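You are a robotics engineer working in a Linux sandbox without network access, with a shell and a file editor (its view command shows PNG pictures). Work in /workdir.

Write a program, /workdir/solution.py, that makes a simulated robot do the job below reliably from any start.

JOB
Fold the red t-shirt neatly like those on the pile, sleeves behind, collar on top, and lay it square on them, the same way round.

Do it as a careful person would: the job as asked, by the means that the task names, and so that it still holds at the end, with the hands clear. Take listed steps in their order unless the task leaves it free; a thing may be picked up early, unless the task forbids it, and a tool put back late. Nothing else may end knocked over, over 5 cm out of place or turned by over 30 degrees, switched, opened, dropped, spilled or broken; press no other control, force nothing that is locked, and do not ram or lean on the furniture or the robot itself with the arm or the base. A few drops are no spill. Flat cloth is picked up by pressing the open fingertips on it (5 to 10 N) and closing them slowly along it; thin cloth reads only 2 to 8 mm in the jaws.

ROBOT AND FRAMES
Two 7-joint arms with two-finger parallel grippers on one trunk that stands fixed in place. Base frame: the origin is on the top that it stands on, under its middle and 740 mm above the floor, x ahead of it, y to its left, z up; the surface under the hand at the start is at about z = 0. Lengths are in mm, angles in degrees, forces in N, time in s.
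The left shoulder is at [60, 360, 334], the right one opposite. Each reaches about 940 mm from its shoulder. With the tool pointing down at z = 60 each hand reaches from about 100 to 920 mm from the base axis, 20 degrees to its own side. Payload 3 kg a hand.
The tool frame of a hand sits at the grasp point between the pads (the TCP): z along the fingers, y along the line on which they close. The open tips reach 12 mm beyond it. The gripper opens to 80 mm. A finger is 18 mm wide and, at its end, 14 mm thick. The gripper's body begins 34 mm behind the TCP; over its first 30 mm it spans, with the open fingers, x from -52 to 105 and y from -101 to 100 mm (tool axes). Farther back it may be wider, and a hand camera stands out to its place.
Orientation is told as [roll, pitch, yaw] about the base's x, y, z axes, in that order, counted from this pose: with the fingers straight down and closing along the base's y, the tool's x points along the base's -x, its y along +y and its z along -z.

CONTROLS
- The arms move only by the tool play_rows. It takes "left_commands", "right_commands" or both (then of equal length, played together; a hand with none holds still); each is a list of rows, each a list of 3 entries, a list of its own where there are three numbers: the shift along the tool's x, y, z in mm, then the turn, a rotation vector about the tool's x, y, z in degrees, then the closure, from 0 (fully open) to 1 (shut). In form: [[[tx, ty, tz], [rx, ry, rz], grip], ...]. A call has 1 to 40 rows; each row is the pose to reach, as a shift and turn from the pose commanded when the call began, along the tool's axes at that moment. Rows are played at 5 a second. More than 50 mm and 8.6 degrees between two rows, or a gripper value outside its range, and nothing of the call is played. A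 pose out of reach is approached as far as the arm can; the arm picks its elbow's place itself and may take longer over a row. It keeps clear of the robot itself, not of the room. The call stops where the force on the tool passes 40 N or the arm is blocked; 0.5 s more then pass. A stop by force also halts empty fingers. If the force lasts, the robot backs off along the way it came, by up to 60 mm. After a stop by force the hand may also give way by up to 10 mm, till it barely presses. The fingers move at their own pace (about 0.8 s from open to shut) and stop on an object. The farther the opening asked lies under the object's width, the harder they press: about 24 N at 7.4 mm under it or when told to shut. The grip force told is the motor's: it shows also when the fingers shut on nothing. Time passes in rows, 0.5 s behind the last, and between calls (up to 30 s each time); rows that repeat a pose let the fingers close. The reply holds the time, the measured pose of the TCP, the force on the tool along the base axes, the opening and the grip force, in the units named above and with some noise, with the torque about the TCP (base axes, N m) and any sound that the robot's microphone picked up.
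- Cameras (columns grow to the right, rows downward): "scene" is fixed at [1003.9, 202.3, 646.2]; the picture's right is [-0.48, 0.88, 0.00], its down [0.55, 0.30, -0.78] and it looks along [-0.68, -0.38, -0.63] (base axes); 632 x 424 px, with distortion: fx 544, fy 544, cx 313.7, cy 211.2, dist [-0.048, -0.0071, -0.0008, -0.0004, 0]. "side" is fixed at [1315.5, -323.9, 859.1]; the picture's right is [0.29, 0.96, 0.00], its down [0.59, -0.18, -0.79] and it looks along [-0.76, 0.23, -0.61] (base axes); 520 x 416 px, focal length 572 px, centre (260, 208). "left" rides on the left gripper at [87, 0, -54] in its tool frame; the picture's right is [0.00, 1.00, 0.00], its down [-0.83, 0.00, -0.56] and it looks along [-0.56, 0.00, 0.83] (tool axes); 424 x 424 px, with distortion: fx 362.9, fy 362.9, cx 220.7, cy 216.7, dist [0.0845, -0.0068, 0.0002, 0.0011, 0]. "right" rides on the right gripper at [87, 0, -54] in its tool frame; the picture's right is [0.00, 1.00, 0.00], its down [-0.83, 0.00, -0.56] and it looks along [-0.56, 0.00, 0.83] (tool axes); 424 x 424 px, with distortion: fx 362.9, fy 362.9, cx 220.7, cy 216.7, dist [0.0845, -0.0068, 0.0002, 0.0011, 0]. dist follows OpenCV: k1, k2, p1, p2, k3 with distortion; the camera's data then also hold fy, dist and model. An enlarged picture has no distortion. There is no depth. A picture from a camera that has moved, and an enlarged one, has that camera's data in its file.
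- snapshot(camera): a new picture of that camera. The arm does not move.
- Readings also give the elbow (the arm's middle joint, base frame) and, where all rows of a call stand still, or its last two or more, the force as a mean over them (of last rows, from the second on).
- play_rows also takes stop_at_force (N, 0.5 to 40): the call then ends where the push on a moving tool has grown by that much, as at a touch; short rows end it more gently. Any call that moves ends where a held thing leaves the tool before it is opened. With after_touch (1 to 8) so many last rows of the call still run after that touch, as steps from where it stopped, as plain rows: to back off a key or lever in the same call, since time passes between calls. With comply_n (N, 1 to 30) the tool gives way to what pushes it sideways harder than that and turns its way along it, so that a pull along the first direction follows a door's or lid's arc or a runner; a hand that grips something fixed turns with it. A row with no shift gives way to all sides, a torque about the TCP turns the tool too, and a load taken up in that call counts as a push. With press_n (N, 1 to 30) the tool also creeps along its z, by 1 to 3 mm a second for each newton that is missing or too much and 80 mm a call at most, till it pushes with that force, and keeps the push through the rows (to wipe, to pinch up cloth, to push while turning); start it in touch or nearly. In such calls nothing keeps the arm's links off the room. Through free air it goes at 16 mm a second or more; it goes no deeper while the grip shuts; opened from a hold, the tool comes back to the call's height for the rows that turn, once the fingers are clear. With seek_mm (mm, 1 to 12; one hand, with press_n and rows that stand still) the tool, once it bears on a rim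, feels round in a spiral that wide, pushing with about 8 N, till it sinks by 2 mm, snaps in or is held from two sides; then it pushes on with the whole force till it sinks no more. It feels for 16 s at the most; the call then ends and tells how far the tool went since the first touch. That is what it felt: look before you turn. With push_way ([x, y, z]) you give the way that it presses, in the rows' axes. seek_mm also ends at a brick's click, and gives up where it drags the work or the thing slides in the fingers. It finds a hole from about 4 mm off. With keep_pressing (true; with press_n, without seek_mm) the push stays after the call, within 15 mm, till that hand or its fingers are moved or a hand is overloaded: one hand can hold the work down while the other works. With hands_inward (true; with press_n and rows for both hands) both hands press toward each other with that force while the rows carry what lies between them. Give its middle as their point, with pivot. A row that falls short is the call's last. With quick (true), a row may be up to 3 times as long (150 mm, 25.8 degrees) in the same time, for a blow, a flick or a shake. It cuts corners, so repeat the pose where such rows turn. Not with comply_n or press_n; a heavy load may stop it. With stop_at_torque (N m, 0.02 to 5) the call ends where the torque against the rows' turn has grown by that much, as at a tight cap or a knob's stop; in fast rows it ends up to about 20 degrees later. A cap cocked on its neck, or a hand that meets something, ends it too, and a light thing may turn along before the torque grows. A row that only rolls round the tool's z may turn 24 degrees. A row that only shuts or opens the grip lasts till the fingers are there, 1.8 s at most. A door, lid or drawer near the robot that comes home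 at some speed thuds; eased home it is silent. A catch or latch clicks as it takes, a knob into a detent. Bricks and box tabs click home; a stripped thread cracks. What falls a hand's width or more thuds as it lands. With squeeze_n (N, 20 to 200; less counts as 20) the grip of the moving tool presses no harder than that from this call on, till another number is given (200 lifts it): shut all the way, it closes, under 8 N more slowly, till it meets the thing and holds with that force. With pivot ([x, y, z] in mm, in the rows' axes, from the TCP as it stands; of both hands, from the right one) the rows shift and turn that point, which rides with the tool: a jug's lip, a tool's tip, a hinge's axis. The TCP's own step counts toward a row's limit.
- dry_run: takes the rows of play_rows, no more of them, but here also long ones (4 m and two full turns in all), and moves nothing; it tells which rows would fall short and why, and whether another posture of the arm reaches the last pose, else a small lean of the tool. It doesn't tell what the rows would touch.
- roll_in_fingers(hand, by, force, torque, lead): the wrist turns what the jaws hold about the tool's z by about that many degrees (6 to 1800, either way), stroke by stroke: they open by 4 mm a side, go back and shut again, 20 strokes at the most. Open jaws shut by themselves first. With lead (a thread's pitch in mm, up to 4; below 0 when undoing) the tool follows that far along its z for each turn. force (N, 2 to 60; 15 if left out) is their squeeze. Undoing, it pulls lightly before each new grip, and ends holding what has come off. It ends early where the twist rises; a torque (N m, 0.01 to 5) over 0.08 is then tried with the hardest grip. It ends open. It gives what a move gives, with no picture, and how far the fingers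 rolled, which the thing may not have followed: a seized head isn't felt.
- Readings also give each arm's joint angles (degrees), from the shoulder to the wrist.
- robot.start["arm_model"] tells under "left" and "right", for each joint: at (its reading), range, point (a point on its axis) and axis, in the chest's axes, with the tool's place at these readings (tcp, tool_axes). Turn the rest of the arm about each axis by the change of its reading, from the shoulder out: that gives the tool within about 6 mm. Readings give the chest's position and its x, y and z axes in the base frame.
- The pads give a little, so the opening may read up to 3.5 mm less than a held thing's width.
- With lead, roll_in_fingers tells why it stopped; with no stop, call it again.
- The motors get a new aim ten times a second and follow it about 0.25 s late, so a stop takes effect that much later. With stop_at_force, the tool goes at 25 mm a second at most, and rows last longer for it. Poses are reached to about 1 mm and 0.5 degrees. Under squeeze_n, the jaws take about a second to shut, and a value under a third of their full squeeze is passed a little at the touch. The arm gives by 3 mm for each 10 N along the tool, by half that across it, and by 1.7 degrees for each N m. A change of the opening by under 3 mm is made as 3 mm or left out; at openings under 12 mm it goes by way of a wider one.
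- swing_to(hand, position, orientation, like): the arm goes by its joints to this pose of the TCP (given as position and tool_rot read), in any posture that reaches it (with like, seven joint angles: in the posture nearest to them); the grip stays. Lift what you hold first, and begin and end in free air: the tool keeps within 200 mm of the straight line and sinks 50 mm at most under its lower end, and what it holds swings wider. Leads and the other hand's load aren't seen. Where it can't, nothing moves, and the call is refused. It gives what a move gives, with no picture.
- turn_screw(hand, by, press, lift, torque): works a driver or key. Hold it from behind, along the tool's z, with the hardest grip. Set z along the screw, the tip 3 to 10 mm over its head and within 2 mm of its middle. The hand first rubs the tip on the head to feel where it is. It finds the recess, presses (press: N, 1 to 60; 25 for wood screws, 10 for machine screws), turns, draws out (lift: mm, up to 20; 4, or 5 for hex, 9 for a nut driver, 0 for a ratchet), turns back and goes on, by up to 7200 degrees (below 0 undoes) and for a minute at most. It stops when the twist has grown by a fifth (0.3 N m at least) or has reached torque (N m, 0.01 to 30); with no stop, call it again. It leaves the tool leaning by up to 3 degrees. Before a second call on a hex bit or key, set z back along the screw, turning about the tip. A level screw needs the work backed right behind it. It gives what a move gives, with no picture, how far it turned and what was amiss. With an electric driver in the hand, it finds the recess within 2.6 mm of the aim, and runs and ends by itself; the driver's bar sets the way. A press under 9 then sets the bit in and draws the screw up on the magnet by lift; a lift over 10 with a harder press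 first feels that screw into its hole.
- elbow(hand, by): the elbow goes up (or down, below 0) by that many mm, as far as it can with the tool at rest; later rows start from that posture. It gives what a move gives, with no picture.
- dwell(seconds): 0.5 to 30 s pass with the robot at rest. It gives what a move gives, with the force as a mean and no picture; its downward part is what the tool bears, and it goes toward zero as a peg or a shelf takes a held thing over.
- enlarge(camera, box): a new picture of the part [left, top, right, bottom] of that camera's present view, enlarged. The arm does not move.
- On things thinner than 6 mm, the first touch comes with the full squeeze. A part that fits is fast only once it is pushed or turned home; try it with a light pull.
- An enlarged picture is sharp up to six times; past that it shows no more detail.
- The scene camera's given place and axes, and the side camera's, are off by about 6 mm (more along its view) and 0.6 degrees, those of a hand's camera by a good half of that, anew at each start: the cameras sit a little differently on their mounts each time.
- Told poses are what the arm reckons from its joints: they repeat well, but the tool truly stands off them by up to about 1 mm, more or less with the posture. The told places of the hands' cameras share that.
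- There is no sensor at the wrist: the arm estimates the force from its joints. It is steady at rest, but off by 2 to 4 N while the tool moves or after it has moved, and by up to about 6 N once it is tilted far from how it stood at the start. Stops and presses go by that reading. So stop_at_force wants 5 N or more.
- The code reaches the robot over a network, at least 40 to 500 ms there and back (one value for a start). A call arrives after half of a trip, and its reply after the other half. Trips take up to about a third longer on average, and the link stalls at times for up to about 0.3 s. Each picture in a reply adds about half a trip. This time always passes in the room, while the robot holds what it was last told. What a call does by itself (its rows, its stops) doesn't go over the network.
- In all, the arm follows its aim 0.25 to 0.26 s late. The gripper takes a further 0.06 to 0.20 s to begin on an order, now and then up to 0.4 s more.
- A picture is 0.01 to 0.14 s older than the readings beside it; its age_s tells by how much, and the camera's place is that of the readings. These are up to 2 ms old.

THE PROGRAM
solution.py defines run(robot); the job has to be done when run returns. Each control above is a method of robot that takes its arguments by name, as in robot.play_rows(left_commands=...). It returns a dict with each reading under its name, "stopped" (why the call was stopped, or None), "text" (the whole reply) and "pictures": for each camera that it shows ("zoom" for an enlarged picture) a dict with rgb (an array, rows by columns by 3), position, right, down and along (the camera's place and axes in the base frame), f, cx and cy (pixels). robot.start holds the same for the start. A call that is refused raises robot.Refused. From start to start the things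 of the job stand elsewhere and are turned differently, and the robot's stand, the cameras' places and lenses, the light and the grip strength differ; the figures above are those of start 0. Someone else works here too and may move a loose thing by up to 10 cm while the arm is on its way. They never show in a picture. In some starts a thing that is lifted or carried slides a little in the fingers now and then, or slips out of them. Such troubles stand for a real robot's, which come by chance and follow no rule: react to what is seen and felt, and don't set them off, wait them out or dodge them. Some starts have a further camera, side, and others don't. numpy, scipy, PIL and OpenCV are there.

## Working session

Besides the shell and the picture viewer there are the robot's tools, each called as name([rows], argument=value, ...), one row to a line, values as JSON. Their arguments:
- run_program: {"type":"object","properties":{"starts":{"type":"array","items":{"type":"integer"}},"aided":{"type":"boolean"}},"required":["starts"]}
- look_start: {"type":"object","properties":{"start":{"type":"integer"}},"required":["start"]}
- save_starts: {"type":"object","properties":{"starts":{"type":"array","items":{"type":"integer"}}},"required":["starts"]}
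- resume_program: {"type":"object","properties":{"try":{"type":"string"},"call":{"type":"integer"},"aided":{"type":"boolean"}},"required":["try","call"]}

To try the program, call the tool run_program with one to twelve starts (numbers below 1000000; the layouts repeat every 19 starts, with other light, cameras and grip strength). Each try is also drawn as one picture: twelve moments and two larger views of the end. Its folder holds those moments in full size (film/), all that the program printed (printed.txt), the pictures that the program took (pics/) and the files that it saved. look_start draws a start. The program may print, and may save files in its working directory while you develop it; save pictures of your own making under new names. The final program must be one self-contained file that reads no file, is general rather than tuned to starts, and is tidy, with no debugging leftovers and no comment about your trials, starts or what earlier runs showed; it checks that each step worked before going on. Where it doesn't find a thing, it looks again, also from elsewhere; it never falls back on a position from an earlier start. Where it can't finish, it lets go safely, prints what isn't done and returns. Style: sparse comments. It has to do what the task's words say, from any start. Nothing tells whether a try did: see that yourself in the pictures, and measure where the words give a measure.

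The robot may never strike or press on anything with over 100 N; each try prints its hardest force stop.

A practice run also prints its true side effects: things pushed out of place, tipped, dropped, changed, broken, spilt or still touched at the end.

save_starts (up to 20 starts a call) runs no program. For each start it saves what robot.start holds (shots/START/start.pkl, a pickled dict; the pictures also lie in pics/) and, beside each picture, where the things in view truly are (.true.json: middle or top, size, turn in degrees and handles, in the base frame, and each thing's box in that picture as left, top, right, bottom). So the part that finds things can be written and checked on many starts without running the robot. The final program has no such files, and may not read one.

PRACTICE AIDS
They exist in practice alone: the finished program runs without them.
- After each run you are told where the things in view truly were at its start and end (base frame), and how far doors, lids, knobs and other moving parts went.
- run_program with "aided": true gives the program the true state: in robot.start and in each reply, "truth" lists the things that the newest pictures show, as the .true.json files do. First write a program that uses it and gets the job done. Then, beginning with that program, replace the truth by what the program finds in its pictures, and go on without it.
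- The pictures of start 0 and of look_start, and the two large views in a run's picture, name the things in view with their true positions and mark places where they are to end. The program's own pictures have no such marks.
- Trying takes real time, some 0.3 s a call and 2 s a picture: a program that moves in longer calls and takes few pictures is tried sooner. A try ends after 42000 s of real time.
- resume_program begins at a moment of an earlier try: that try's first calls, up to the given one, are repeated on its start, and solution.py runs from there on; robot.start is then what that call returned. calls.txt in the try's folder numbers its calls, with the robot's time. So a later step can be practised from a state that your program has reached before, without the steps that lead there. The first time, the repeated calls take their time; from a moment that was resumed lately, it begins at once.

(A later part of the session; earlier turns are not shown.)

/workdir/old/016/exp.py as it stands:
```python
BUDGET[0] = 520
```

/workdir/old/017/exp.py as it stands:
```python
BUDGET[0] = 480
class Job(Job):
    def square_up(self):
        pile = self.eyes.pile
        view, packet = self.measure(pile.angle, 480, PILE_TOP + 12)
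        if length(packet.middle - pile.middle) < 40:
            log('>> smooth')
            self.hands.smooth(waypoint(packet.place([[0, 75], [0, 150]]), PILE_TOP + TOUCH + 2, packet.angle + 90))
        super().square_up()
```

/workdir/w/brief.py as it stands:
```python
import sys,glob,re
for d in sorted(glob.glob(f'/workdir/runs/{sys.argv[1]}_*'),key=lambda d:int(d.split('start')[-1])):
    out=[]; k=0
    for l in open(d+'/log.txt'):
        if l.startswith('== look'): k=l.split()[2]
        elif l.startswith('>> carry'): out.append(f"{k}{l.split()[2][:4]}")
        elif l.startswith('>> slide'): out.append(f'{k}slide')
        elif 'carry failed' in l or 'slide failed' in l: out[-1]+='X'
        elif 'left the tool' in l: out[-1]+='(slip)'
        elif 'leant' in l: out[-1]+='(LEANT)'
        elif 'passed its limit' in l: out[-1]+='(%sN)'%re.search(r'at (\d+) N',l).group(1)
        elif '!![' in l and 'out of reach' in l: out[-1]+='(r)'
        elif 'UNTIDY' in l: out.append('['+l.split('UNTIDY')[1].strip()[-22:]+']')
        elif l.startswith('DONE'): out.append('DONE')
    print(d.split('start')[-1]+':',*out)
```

run_program(starts=[62,98,99,101,115,118,121,122,123,124,127,129], aided=true)

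```text
start 62: the program ran to its end; ended at 324 s after 108 calls; force stops 0; side effects: none; picture: runs/028_start62/film.png
truly, at the start (base frame, mm): small red t-shirt middle [584.0, 42.0, 22.0], its own corners (two of the hem, then the upper outer ends) [[534.0, 18.0, 3.0], [588.0, 48.0, 2.0], [617.0, -20.0, 1.0], [538.0, 156.0, 2.0]], the middle of its top edge [629.0, 77.0, 2.0], 22% lying open; folded blue t-shirt middle [568.0, -397.0, 31.0], turned 1.0 degrees; folded green t-shirt middle [565.0, -399.0, 10.0], turned -1.0 degrees; yellow lead middle [345.0, -338.0, 11.0]; green lead middle [345.0, 378.0, 11.0]; red lead middle [345.0, -422.0, 11.0]; cable board middle [315.0, -380.0, 4.0], turned -90.0 degrees; blue lead middle [345.0, 462.0, 11.0]; lead board middle [315.0, 420.0, 4.0], turned -90.0 degrees; yellow plug middle [224.0, -317.0, 15.0], turned -90.0 degrees; yellow plug middle [224.0, -359.0, 15.0], turned -90.0 degrees
truly, at the end (base frame, mm): small red t-shirt middle [298.0, 19.0, 14.0], its own corners (two of the hem, then the upper outer ends) [[227.0, -35.0, 9.0], [199.0, 49.0, 9.0], [291.0, 84.0, 10.0], [324.0, -35.0, 9.0]], the middle of its top edge [186.0, -5.0, 2.0], 28% lying open; blue lead middle [345.0, 462.0, 11.0]; red lead middle [345.0, -422.0, 11.0]; folded blue t-shirt middle [568.0, -397.0, 31.0], turned 1.0 degrees; green lead middle [345.0, 378.0, 11.0]; lead board middle [315.0, 420.0, 4.0], turned -90.0 degrees; folded green t-shirt middle [565.0, -399.0, 10.0], turned -1.0 degrees; cable board middle [315.0, -380.0, 4.0], turned -90.0 degrees; yellow lead middle [345.0, -338.0, 11.0]; blue plug middle [222.0, 483.0, 15.0], turned -90.0 degrees; red plug middle [224.0, -443.0,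 15.0], turned -90.0 degrees; blue plug middle [222.0, 441.0, 15.0], turned -90.0 degrees; red plug middle [224.0, -401.0, 15.0], turned -90.0 degrees; green plug middle [224.0, 399.0, 15.0], turned -90.0 degrees; yellow plug middle [224.0, -359.0, 15.0], turned -90.0 degrees; green plug middle [224.0, 357.0, 15.0], turned -90.0 degrees
Not done: the red shirt does not lie neatly folded on the pile (halved ok).

start 98: the program ran to its end; ended at 275 s after 101 calls; force stops 0; side effects: none; picture: runs/028_start98/film.png
truly, at the start (base frame, mm): small red t-shirt middle [569.0, -19.0, 22.0], its own corners (two of the hem, then the upper outer ends) [[519.0, -44.0, 3.0], [573.0, -13.0, 2.0], [604.0, -80.0, 1.0], [521.0, 94.0, 2.0]], the middle of its top edge [614.0, 17.0, 2.0], 22% lying open; folded blue t-shirt middle [568.0, -447.0, 31.0], turned 1.0 degrees; folded green t-shirt middle [565.0, -449.0, 10.0], turned -1.0 degrees; green lead middle [345.0, 328.0, 11.0]; yellow lead middle [345.0, -388.0, 11.0]; blue lead middle [345.0, 412.0, 11.0]
truly, at the end (base frame, mm): small red t-shirt middle [284.0, -1.0, 16.0], its own corners (two of the hem, then the upper outer ends) [[241.0, 3.0, 12.0], [237.0, 34.0, 6.0], [293.0, 9.0, 13.0], [246.0, -43.0, 18.0]], the middle of its top edge [177.0, 41.0, 2.0], 26% lying open; red lead middle [345.0, -472.0, 11.0]; folded blue t-shirt middle [568.0, -447.0, 31.0], turned 1.0 degrees; blue lead middle [345.0, 412.0, 11.0]; yellow lead middle [345.0, -388.0, 11.0]; folded green t-shirt middle [565.0, -449.0, 10.0], turned -1.0 degrees; cable board middle [315.0, -430.0, 4.0], turned -90.0 degrees; lead board middle [315.0, 370.0, 4.0], turned -90.0 degrees; green lead middle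 [345.0, 328.0, 11.0]; red plug middle [224.0, -493.0, 15.0], turned -90.0 degrees; red plug middle [224.0, -451.0, 15.0], turned -90.0 degrees; blue plug middle [222.0, 433.0, 15.0], turned -90.0 degrees; yellow plug middle [224.0, -409.0, 15.0], turned -90.0 degrees; blue plug middle [222.0, 391.0, 15.0], turned -90.0 degrees; yellow plug middle [224.0, -367.0, 15.0], turned -90.0 degrees; green plug middle [224.0, 349.0, 15.0], turned -90.0 degrees
Not done: the red shirt does not lie neatly folded on the pile (halved ok).

start 99: the program ran to its end; ended at 362 s after 134 calls; force stops 1, the hardest at 46 N; side effects: none; picture: runs/028_start99/film.png
truly, at the start (base frame, mm): small red t-shirt middle [557.0, -6.0, 22.0], its own corners (two of the hem, then the upper outer ends) [[502.0, -11.0, 3.0], [563.0, -2.0, 2.0], [567.0, -76.0, 1.0], [555.0, 117.0, 2.0]], the middle of its top edge [612.0, 11.0, 2.0], 22% lying open; folded blue t-shirt middle [618.0, -397.0, 31.0], turned 1.0 degrees; folded green t-shirt middle [615.0, -399.0, 10.0], turned -1.0 degrees; green lead middle [395.0, 378.0, 11.0]; yellow lead middle [395.0, -338.0, 11.0]; lead board middle [365.0, 420.0, 4.0], turned -90.0 degrees; green plug middle [274.0, 357.0, 15.0], turned -90.0 degrees; blue lead middle [395.0, 462.0, 11.0]; red lead middle [395.0, -422.0, 11.0]; green plug middle [274.0, 399.0, 15.0], turned -90.0 degrees; cable board middle [365.0, -380.0, 4.0], turned -90.0 degrees; blue plug middle [272.0, 441.0, 15.0], turned -90.0 degrees; blue plug middle [272.0, 483.0, 15.0], turned -90.0 degrees; yellow plug middle [274.0, -317.0, 15.0], turned -90.0 degrees; yellow plug middle [274.0, -359.0, 15.0], turned -90.0 degrees
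truly, at the end (base frame, mm): small red t-shirt middle [306.0, -3.0, 16.0], its own corners (two of the hem, then the upper outer ends) [[225.0, -7.0, 5.0], [244.0, 28.0, 10.0], [287.0, 78.0, 8.0], [299.0, 21.0, 5.0]], the middle of its top edge [254.0, -4.0, 34.0], 24% lying open; blue lead middle [395.0, 462.0, 11.0]; red lead middle [395.0, -422.0, 11.0]; lead board middle [365.0, 420.0, 4.0], turned -90.0 degrees; green lead middle [395.0, 378.0, 11.0]; cable board middle [365.0, -380.0, 4.0], turned -90.0 degrees; blue plug middle [272.0, 483.0, 15.0], turned -90.0 degrees; red plug middle [274.0, -443.0, 15.0], turned -90.0 degrees; yellow lead middle [395.0, -338.0, 11.0]; blue plug middle [272.0, 441.0, 15.0], turned -90.0 degrees; red plug middle [274.0, -401.0, 15.0], turned -90.0 degrees; green plug middle [274.0, 399.0, 15.0], turned -90.0 degrees; folded blue t-shirt middle [618.0, -397.0, 31.0], turned 1.0 degrees; yellow plug middle [274.0, -359.0, 15.0], turned -90.0 degrees; folded green t-shirt middle [615.0, -399.0, 10.0], turned -1.0 degrees; green plug middle [274.0, 357.0, 15.0], turned -90.0 degrees
Not done: the red shirt does not lie neatly folded on the pile (budget).

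start 101: the program ran to its end; ended at 316 s after 110 calls; force stops 2, the hardest at 63 N; side effects: none; picture: runs/028_start101/film.png
truly, at the start (base frame, mm): small red t-shirt middle [547.0, -208.0, 22.0], its own corners (two of the hem, then the upper outer ends) [[501.0, -239.0, 3.0], [550.0, -202.0, 2.0], [590.0, -264.0, 1.0], [485.0, -102.0, 2.0]], the middle of its top edge [587.0, -166.0, 2.0], 22% lying open; yellow lead middle [345.0, -488.0, 11.0]; folded blue t-shirt middle [568.0, -547.0, 31.0], turned 1.0 degrees; folded green t-shirt middle [565.0, -549.0, 10.0], turned -1.0 degrees; cable board middle [315.0, -530.0, 4.0], turned -90.0 degrees; red lead middle [345.0, -572.0, 11.0]; yellow plug middle [224.0, -467.0, 15.0], turned -90.0 degrees; yellow plug middle [224.0, -509.0, 15.0], turned -90.0 degrees; red plug middle [224.0, -551.0, 15.0], turned -90.0 degrees
truly, at the end (base frame, mm): small red t-shirt middle [336.0, -45.0, 6.0], its own corners (two of the hem, then the upper outer ends) [[467.0, -250.0, 5.0], [593.0, -7.0, 6.0], [358.0, 177.0, 13.0], [134.0, -201.0, 7.0]], the middle of its top edge [250.0, 14.0, 19.0], 86% lying open; yellow lead middle [345.0, -488.0, 11.0]; folded blue t-shirt middle [568.0, -547.0, 31.0], turned 1.0 degrees; red lead middle [345.0, -572.0, 11.0]; cable board middle [315.0, -530.0, 4.0], turned -90.0 degrees; folded green t-shirt middle [565.0, -549.0, 10.0], turned -1.0 degrees; yellow plug middle [224.0, -509.0, 15.0], turned -90.0 degrees; yellow plug middle [224.0, -467.0, 15.0], turned -90.0 degrees; blue lead middle [345.0, 312.0, 11.0]; red plug middle [224.0, -551.0, 15.0], turned -90.0 degrees; red plug middle [224.0, -593.0, 15.0], turned -90.0 degrees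; blue plug middle [222.0, 333.0, 15.0], turned -90.0 degrees; lead board middle [315.0, 270.0, 4.0], turned -90.0 degrees; green lead middle [345.0, 228.0, 11.0]; blue plug middle [222.0, 291.0, 15.0], turned -90.0 degrees; green plug middle [224.0, 249.0, 15.0], turned -90.0 degrees
Not done: the red shirt does not lie neatly folded on the pile (budget).

start 115: the program ran to its end; ended at 352 s after 118 calls; force stops 1, the hardest at 47 N; side effects: none; picture: runs/028_start115/film.png
truly, at the start (base frame, mm): small red t-shirt middle [573.0, 31.0, 22.0], its own corners (two of the hem, then the upper outer ends) [[526.0, 1.0, 3.0], [576.0, 37.0, 2.0], [614.0, -26.0, 1.0], [514.0, 139.0, 2.0]], the middle of its top edge [614.0, 72.0, 2.0], 22% lying open; folded blue t-shirt middle [618.0, -347.0, 31.0], turned 1.0 degrees; green lead middle [395.0, 428.0, 11.0]; folded green t-shirt middle [615.0, -349.0, 10.0], turned -1.0 degrees; blue lead middle [395.0, 512.0, 11.0]; lead board middle [365.0, 470.0, 4.0], turned -90.0 degrees; yellow lead middle [395.0, -288.0, 11.0]; green plug middle [274.0, 407.0, 15.0], turned -90.0 degrees; green plug middle [274.0, 449.0, 15.0], turned -90.0 degrees; blue plug middle [272.0, 491.0, 15.0], turned -90.0 degrees; red lead middle [395.0, -372.0, 11.0]; cable board middle [365.0, -330.0, 4.0], turned -90.0 degrees; blue plug middle [272.0, 533.0, 15.0], turned -90.0 degrees
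truly, at the end (base frame, mm): small red t-shirt middle [405.0, -11.0, 5.0], its own corners (two of the hem, then the upper outer ends) [[625.0, 141.0, 11.0], [630.0, -152.0, 2.0], [345.0, -180.0, 1.0], [297.0, 204.0, 19.0]], the middle of its top edge [209.0, -18.0, 2.0], 91% lying open; blue lead middle [395.0, 512.0, 11.0]; green lead middle [395.0, 428.0, 11.0]; lead board middle [365.0, 470.0, 4.0], turned -90.0 degrees; red lead middle [395.0, -372.0, 11.0]; blue plug middle [272.0, 491.0, 15.0], turned -90.0 degrees; blue plug middle [272.0, 533.0, 15.0], turned -90.0 degrees; green plug middle [274.0, 449.0, 15.0], turned -90.0 degrees; green plug middle [274.0, 407.0, 15.0], turned -90.0 degrees; red plug middle [274.0, -393.0, 15.0], turned -90.0 degrees; cable board middle [365.0, -330.0, 4.0], turned -90.0 degrees; red plug middle [274.0, -351.0, 15.0], turned -90.0 degrees; yellow lead middle [395.0, -288.0, 11.0]; folded blue t-shirt middle [618.0, -347.0, 31.0], turned 1.0 degrees; folded green t-shirt middle [615.0, -349.0, 10.0], turned -1.0 degrees; yellow plug middle [274.0, -309.0, 15.0], turned -90.0 degrees
Not done: the red shirt does not lie neatly folded on the pile (budget).

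start 118: the program ran to its end; ended at 358 s after 141 calls; force stops 0; side effects: none; picture: runs/028_start118/film.png
truly, at the start (base frame, mm): small red t-shirt middle [557.0, -6.0, 22.0], its own corners (two of the hem, then the upper outer ends) [[502.0, -11.0, 3.0], [563.0, -2.0, 2.0], [567.0, -76.0, 1.0], [555.0, 117.0, 2.0]], the middle of its top edge [612.0, 11.0, 2.0], 22% lying open; green lead middle [395.0, 378.0, 11.0]; folded blue t-shirt middle [618.0, -397.0, 31.0], turned 1.0 degrees; folded green t-shirt middle [615.0, -399.0, 10.0], turned -1.0 degrees; lead board middle [365.0, 420.0, 4.0], turned -90.0 degrees; blue lead middle [395.0, 462.0, 11.0]; green plug middle [274.0, 357.0, 15.0], turned -90.0 degrees; green plug middle [274.0, 399.0, 15.0], turned -90.0 degrees; yellow lead middle [395.0, -338.0, 11.0]; blue plug middle [272.0, 441.0, 15.0], turned -90.0 degrees; blue plug middle [272.0, 483.0, 15.0], turned -90.0 degrees; red lead middle [395.0, -422.0, 11.0]; cable board middle [365.0, -380.0, 4.0], turned -90.0 degrees
truly, at the end (base frame, mm): small red t-shirt middle [337.0, -8.0, 17.0], its own corners (two of the hem, then the upper outer ends) [[278.0, -28.0, 6.0], [263.0, 31.0, 5.0], [304.0, -22.0, 10.0], [310.0, 5.0, 36.0]], the middle of its top edge [245.0, 23.0, 40.0], 24% lying open; blue lead middle [395.0, 462.0, 11.0]; red lead middle [395.0, -422.0, 11.0]; lead board middle [365.0, 420.0, 4.0], turned -90.0 degrees; green lead middle [395.0, 378.0, 11.0]; cable board middle [365.0, -380.0, 4.0], turned -90.0 degrees; blue plug middle [272.0, 483.0, 15.0], turned -90.0 degrees; blue plug middle [272.0, 441.0, 15.0], turned -90.0 degrees; red plug middle [274.0, -443.0, 15.0], turned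 -90.0 degrees; yellow lead middle [395.0, -338.0, 11.0]; green plug middle [274.0, 399.0, 15.0], turned -90.0 degrees; red plug middle [274.0, -401.0, 15.0], turned -90.0 degrees; folded blue t-shirt middle [618.0, -397.0, 31.0], turned 1.0 degrees; yellow plug middle [274.0, -359.0, 15.0], turned -90.0 degrees; green plug middle [274.0, 357.0, 15.0], turned -90.0 degrees; folded green t-shirt middle [615.0, -399.0, 10.0], turned -1.0 degrees
Not done: the red shirt does not lie neatly folded on the pile (halved ok).

start 121: the program ran to its end; ended at 321 s after 115 calls; force stops 2, the hardest at 66 N; side effects: none; picture: runs/028_start121/film.png
truly, at the start (base frame, mm): small red t-shirt middle [585.0, -89.0, 22.0], its own corners (two of the hem, then the upper outer ends) [[531.0, -102.0, 3.0], [590.0, -84.0, 2.0], [605.0, -156.0, 1.0], [564.0, 32.0, 2.0]], the middle of its top edge [636.0, -64.0, 2.0], 22% lying open; folded blue t-shirt middle [621.0, -550.0, 31.0], turned 3.0 degrees; green lead middle [395.0, 228.0, 11.0]; folded green t-shirt middle [617.0, -551.0, 10.0], turned 0.0 degrees; yellow lead middle [395.0, -488.0, 11.0]; lead board middle [365.0, 270.0, 4.0], turned -90.0 degrees; blue lead middle [395.0, 312.0, 11.0]; red lead middle [395.0, -572.0, 11.0]; cable board middle [365.0, -530.0, 4.0], turned -90.0 degrees; green plug middle [274.0, 207.0, 15.0], turned -90.0 degrees
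truly, at the end (base frame, mm): small red t-shirt middle [304.0, -24.0, 15.0], its own corners (two of the hem, then the upper outer ends) [[220.0, -15.0, 8.0], [265.0, 63.0, 7.0], [300.0, -35.0, 5.0], [250.0, -36.0, 9.0]], the middle of its top edge [227.0, 39.0, 2.0], 27% lying open; yellow lead middle [395.0, -488.0, 11.0]; red lead middle [395.0, -572.0, 11.0]; cable board middle [365.0, -530.0, 4.0], turned -90.0 degrees; yellow plug middle [274.0, -509.0, 15.0], turned -90.0 degrees; yellow plug middle [274.0, -467.0, 15.0], turned -90.0 degrees; red plug middle [274.0, -551.0, 15.0], turned -90.0 degrees; folded blue t-shirt middle [621.0, -550.0, 31.0], turned 3.0 degrees; red plug middle [274.0, -593.0, 15.0], turned -90.0 degrees; blue lead middle [395.0, 312.0, 11.0]; folded green t-shirt middle [617.0, -551.0, 10.0], turned 0.0 degrees; blue plug middle [272.0, 333.0, 15.0], turned -90.0 degrees; lead board middle [365.0, 270.0, 4.0], turned -90.0 degrees; blue plug middle [272.0, 291.0, 15.0], turned -90.0 degrees; green lead middle [395.0, 228.0, 11.0]; green plug middle [274.0, 249.0, 15.0], turned -90.0 degrees
Not done: the red shirt does not lie neatly folded on the pile (halved ok).

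start 122: the program ran to its end; ended at 410 s after 145 calls; force stops 1, the hardest at 56 N; side effects: none; picture: runs/028_start122/film.png
truly, at the start (base frame, mm): small red t-shirt middle [547.0, -96.0, 22.0], its own corners (two of the hem, then the upper outer ends) [[494.0, -114.0, 3.0], [551.0, -90.0, 2.0], [573.0, -160.0, 1.0], [514.0, 23.0, 2.0]], the middle of its top edge [596.0, -65.0, 2.0], 22% lying open; yellow lead middle [395.0, -488.0, 11.0]; yellow plug middle [274.0, -467.0, 15.0], turned -90.0 degrees; cable board middle [365.0, -530.0, 4.0], turned -90.0 degrees; yellow plug middle [274.0, -509.0, 15.0], turned -90.0 degrees; red lead middle [395.0, -572.0, 11.0]; red plug middle [274.0, -551.0, 15.0], turned -90.0 degrees; folded blue t-shirt middle [619.0, -557.0, 31.0], turned 1.0 degrees; folded green t-shirt middle [616.0, -558.0, 10.0], turned -1.0 degrees; green lead middle [395.0, 228.0, 11.0]; red plug middle [274.0, -593.0, 15.0], turned -90.0 degrees; blue lead middle [395.0, 312.0, 11.0]; lead board middle [365.0, 270.0, 4.0], turned -90.0 degrees
truly, at the end (base frame, mm): small red t-shirt middle [341.0, -15.0, 15.0], its own corners (two of the hem, then the upper outer ends) [[250.0, -18.0, 2.0], [270.0, 27.0, 11.0], [315.0, -12.0, 24.0], [339.0, 20.0, 23.0]], the middle of its top edge [238.0, 26.0, 2.0], 26% lying open; yellow lead middle [395.0, -488.0, 11.0]; red lead middle [395.0, -572.0, 11.0]; cable board middle [365.0, -530.0, 4.0], turned -90.0 degrees; yellow plug middle [274.0, -509.0, 15.0], turned -90.0 degrees; yellow plug middle [274.0, -467.0, 15.0], turned -90.0 degrees; red plug middle [274.0, -551.0, 15.0], turned -90.0 degrees; folded blue t-shirt middle [619.0, -557.0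, 31.0], turned 1.0 degrees; red plug middle [274.0, -593.0, 15.0], turned -90.0 degrees; blue lead middle [395.0, 312.0, 11.0]; folded green t-shirt middle [616.0, -558.0, 10.0], turned -1.0 degrees; blue plug middle [272.0, 333.0, 15.0], turned -90.0 degrees; lead board middle [365.0, 270.0, 4.0], turned -90.0 degrees; blue plug middle [272.0, 291.0, 15.0], turned -90.0 degrees; green lead middle [395.0, 228.0, 11.0]; green plug middle [274.0, 249.0, 15.0], turned -90.0 degrees
Not done: the red shirt does not lie neatly folded on the pile (halved ok).

start 123: the program ran to its end; ended at 318 s after 107 calls; force stops 2, the hardest at 59 N; side effects: none; picture: runs/028_start123/film.png
truly, at the start (base frame, mm): small red t-shirt middle [582.0, -169.0, 22.0], its own corners (two of the hem, then the upper outer ends) [[533.0, -195.0, 3.0], [586.0, -163.0, 2.0], [618.0, -230.0, 1.0], [533.0, -56.0, 2.0]], the middle of its top edge [626.0, -132.0, 2.0], 22% lying open; green lead middle [395.0, 228.0, 11.0]; yellow lead middle [395.0, -488.0, 11.0]; lead board middle [365.0, 270.0, 4.0], turned -90.0 degrees; blue lead middle [395.0, 312.0, 11.0]; yellow plug middle [274.0, -467.0, 15.0], turned -90.0 degrees; green plug middle [274.0, 207.0, 15.0], turned -90.0 degrees; cable board middle [365.0, -530.0, 4.0], turned -90.0 degrees; green plug middle [274.0, 249.0, 15.0], turned -90.0 degrees; yellow plug middle [274.0, -509.0, 15.0], turned -90.0 degrees; red lead middle [395.0, -572.0, 11.0]; blue plug middle [272.0, 291.0, 15.0], turned -90.0 degrees; folded blue t-shirt middle [621.0, -555.0, 31.0], turned 0.0 degrees; red plug middle [274.0, -551.0, 15.0], turned -90.0 degrees; folded green t-shirt middle [618.0, -557.0, 10.0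], turned -3.0 degrees
truly, at the end (base frame, mm): small red t-shirt middle [331.0, 35.0, 11.0], its own corners (two of the hem, then the upper outer ends) [[478.0, -88.0, 11.0], [177.0, -89.0, 14.0], [161.0, 101.0, 1.0], [491.0, 121.0, 9.0]], the middle of its top edge [344.0, 30.0, 2.0], 52% lying open; yellow lead middle [395.0, -488.0, 11.0]; red lead middle [395.0, -572.0, 11.0]; cable board middle [365.0, -530.0, 4.0], turned -90.0 degrees; yellow plug middle [274.0, -509.0, 15.0], turned -90.0 degrees; yellow plug middle [274.0, -467.0, 15.0], turned -90.0 degrees; red plug middle [274.0, -551.0, 15.0], turned -90.0 degrees; folded blue t-shirt middle [621.0, -555.0, 31.0], turned 0.0 degrees; red plug middle [274.0, -593.0, 15.0], turned -90.0 degrees; blue lead middle [395.0, 312.0, 11.0]; folded green t-shirt middle [618.0, -557.0, 10.0], turned -3.0 degrees; blue plug middle [272.0, 333.0, 15.0], turned -90.0 degrees; lead board middle [365.0, 270.0, 4.0], turned -90.0 degrees; blue plug middle [272.0, 291.0, 15.0], turned -90.0 degrees; green lead middle [395.0, 228.0, 11.0]; green plug middle [274.0, 249.0, 15.0], turned -90.0 degrees
Not done: the red shirt does not lie neatly folded on the pile (budget).

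start 124: the program ran to its end; ended at 319 s after 102 calls; force stops 0; side effects: none; picture: runs/028_start124/film.png
truly, at the start (base frame, mm): small red t-shirt middle [337.0, 8.0, 22.0], its own corners (two of the hem, then the upper outer ends) [[335.0, -47.0, 3.0], [333.0, 15.0, 2.0], [407.0, 11.0, 1.0], [214.0, 20.0, 2.0]], the middle of its top edge [325.0, 65.0, 2.0], 22% lying open; folded blue t-shirt middle [659.0, -278.0, 31.0], turned 47.0 degrees; folded green t-shirt middle [658.0, -282.0, 10.0], turned 44.0 degrees; yellow lead middle [448.0, -384.0, 11.0]; cable board middle [456.0, -435.0, 4.0], turned -45.0 degrees
truly, at the end (base frame, mm): small red t-shirt middle [333.0, -30.0, 8.0], its own corners (two of the hem, then the upper outer ends) [[93.0, -25.0, 2.0], [219.0, -187.0, 5.0], [517.0, -188.0, 6.0], [329.0, 214.0, 10.0]], the middle of its top edge [466.0, 28.0, 2.0], 78% lying open; red plug middle [407.0, -514.0, 15.0], turned -45.0 degrees; red plug middle [437.0, -543.0, 15.0], turned -45.0 degrees; yellow plug middle [377.0, -484.0, 15.0], turned -45.0 degrees; yellow plug middle [348.0, -454.0, 15.0], turned -45.0 degrees; cable board middle [456.0, -435.0, 4.0], turned -45.0 degrees; red lead middle [507.0, -443.0, 11.0]; yellow lead middle [448.0, -384.0, 11.0]; folded blue t-shirt middle [659.0, -278.0, 31.0], turned 47.0 degrees; folded green t-shirt middle [658.0, -282.0, 10.0], turned 44.0 degrees
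Not done: the red shirt does not lie neatly folded on the pile (budget).

start 127: the program ran to its end; ended at 327 s after 110 calls; force stops 0; side effects: none; picture: runs/028_start127/film.png
truly, at the start (base frame, mm): small red t-shirt middle [550.0, -97.0, 22.0], its own corners (two of the hem, then the upper outer ends) [[494.0, -99.0, 3.0], [556.0, -93.0, 2.0], [556.0, -167.0, 1.0], [553.0, 26.0, 2.0]], the middle of its top edge [605.0, -82.0, 2.0], 22% lying open; folded blue t-shirt middle [568.0, -547.0, 31.0], turned 1.0 degrees; folded green t-shirt middle [565.0, -549.0, 10.0], turned -1.0 degrees; yellow lead middle [345.0, -488.0, 11.0]; cable board middle [315.0, -530.0, 4.0], turned -90.0 degrees; red lead middle [345.0, -572.0, 11.0]; green lead middle [345.0, 228.0, 11.0]
truly, at the end (base frame, mm): small red t-shirt middle [454.0, -10.0, 7.0], its own corners (two of the hem, then the upper outer ends) [[386.0, -271.0, 9.0], [201.0, -47.0, 3.0], [377.0, 184.0, 9.0], [598.0, -42.0, 1.0]], the middle of its top edge [586.0, 122.0, 2.0], 82% lying open; yellow lead middle [345.0, -488.0, 11.0]; folded blue t-shirt middle [568.0, -547.0, 31.0], turned 1.0 degrees; red lead middle [345.0, -572.0, 11.0]; cable board middle [315.0, -530.0, 4.0], turned -90.0 degrees; folded green t-shirt middle [565.0, -549.0, 10.0], turned -1.0 degrees; blue lead middle [345.0, 312.0, 11.0]; yellow plug middle [224.0, -509.0, 15.0], turned -90.0 degrees; yellow plug middle [224.0, -467.0, 15.0], turned -90.0 degrees; red plug middle [224.0, -551.0, 15.0], turned -90.0 degrees; red plug middle [224.0, -593.0, 15.0], turned -90.0 degrees; blue plug middle [222.0, 333.0, 15.0], turned -90.0 degrees; lead board middle [315.0, 270.0, 4.0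], turned -90.0 degrees; green lead middle [345.0, 228.0, 11.0]; blue plug middle [222.0, 291.0, 15.0], turned -90.0 degrees; green plug middle [224.0, 249.0, 15.0], turned -90.0 degrees
Not done: the red shirt does not lie neatly folded on the pile (budget).

start 129: the program ran to its end; ended at 346 s after 129 calls; force stops 1, the hardest at 49 N; side effects: none; picture: runs/028_start129/film.png
truly, at the start (base frame, mm): small red t-shirt middle [610.0, -70.0, 22.0], its own corners (two of the hem, then the upper outer ends) [[560.0, -95.0, 3.0], [614.0, -64.0, 2.0], [644.0, -132.0, 1.0], [564.0, 44.0, 2.0]], the middle of its top edge [655.0, -34.0, 2.0], 22% lying open; folded blue t-shirt middle [621.0, -496.0, 31.0], turned 2.0 degrees; folded green t-shirt middle [617.0, -498.0, 10.0], turned -1.0 degrees; yellow lead middle [395.0, -438.0, 11.0]; red lead middle [395.0, -522.0, 11.0]; cable board middle [365.0, -480.0, 4.0], turned -90.0 degrees; yellow plug middle [274.0, -417.0, 15.0], turned -90.0 degrees; green lead middle [395.0, 278.0, 11.0]; yellow plug middle [274.0, -459.0, 15.0], turned -90.0 degrees; red plug middle [274.0, -501.0, 15.0], turned -90.0 degrees; blue lead middle [395.0, 362.0, 11.0]; lead board middle [365.0, 320.0, 4.0], turned -90.0 degrees; red plug middle [274.0, -543.0, 15.0], turned -90.0 degrees
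truly, at the end (base frame, mm): small red t-shirt middle [426.0, 14.0, 5.0], its own corners (two of the hem, then the upper outer ends) [[543.0, -219.0, 3.0], [282.0, -195.0, 12.0], [313.0, 174.0, 8.0], [660.0, 78.0, 7.0]], the middle of its top edge [443.0, 208.0, 4.0], 90% lying open; red lead middle [395.0, -522.0, 11.0]; yellow lead middle [395.0, -438.0, 11.0]; cable board middle [365.0, -480.0, 4.0], turned -90.0 degrees; blue lead middle [395.0, 362.0, 11.0]; red plug middle [274.0, -501.0, 15.0], turned -90.0 degrees; yellow plug middle [274.0, -459.0, 15.0], turned -90.0 degrees; red plug middle [274.0, -543.0, 15.0], turned -90.0 degrees; folded blue t-shirt middle [621.0, -496.0, 31.0], turned 2.0 degrees; yellow plug middle [274.0, -417.0, 15.0], turned -90.0 degrees; folded green t-shirt middle [617.0, -498.0, 10.0], turned -1.0 degrees; blue plug middle [272.0, 383.0, 15.0], turned -90.0 degrees; lead board middle [365.0, 320.0, 4.0], turned -90.0 degrees; blue plug middle [272.0, 341.0, 15.0], turned -90.0 degrees; green lead middle [395.0, 278.0, 11.0]; green plug middle [274.0, 299.0, 15.0], turned -90.0 degrees
Not done: the red shirt does not lie neatly folded on the pile (budget).
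```

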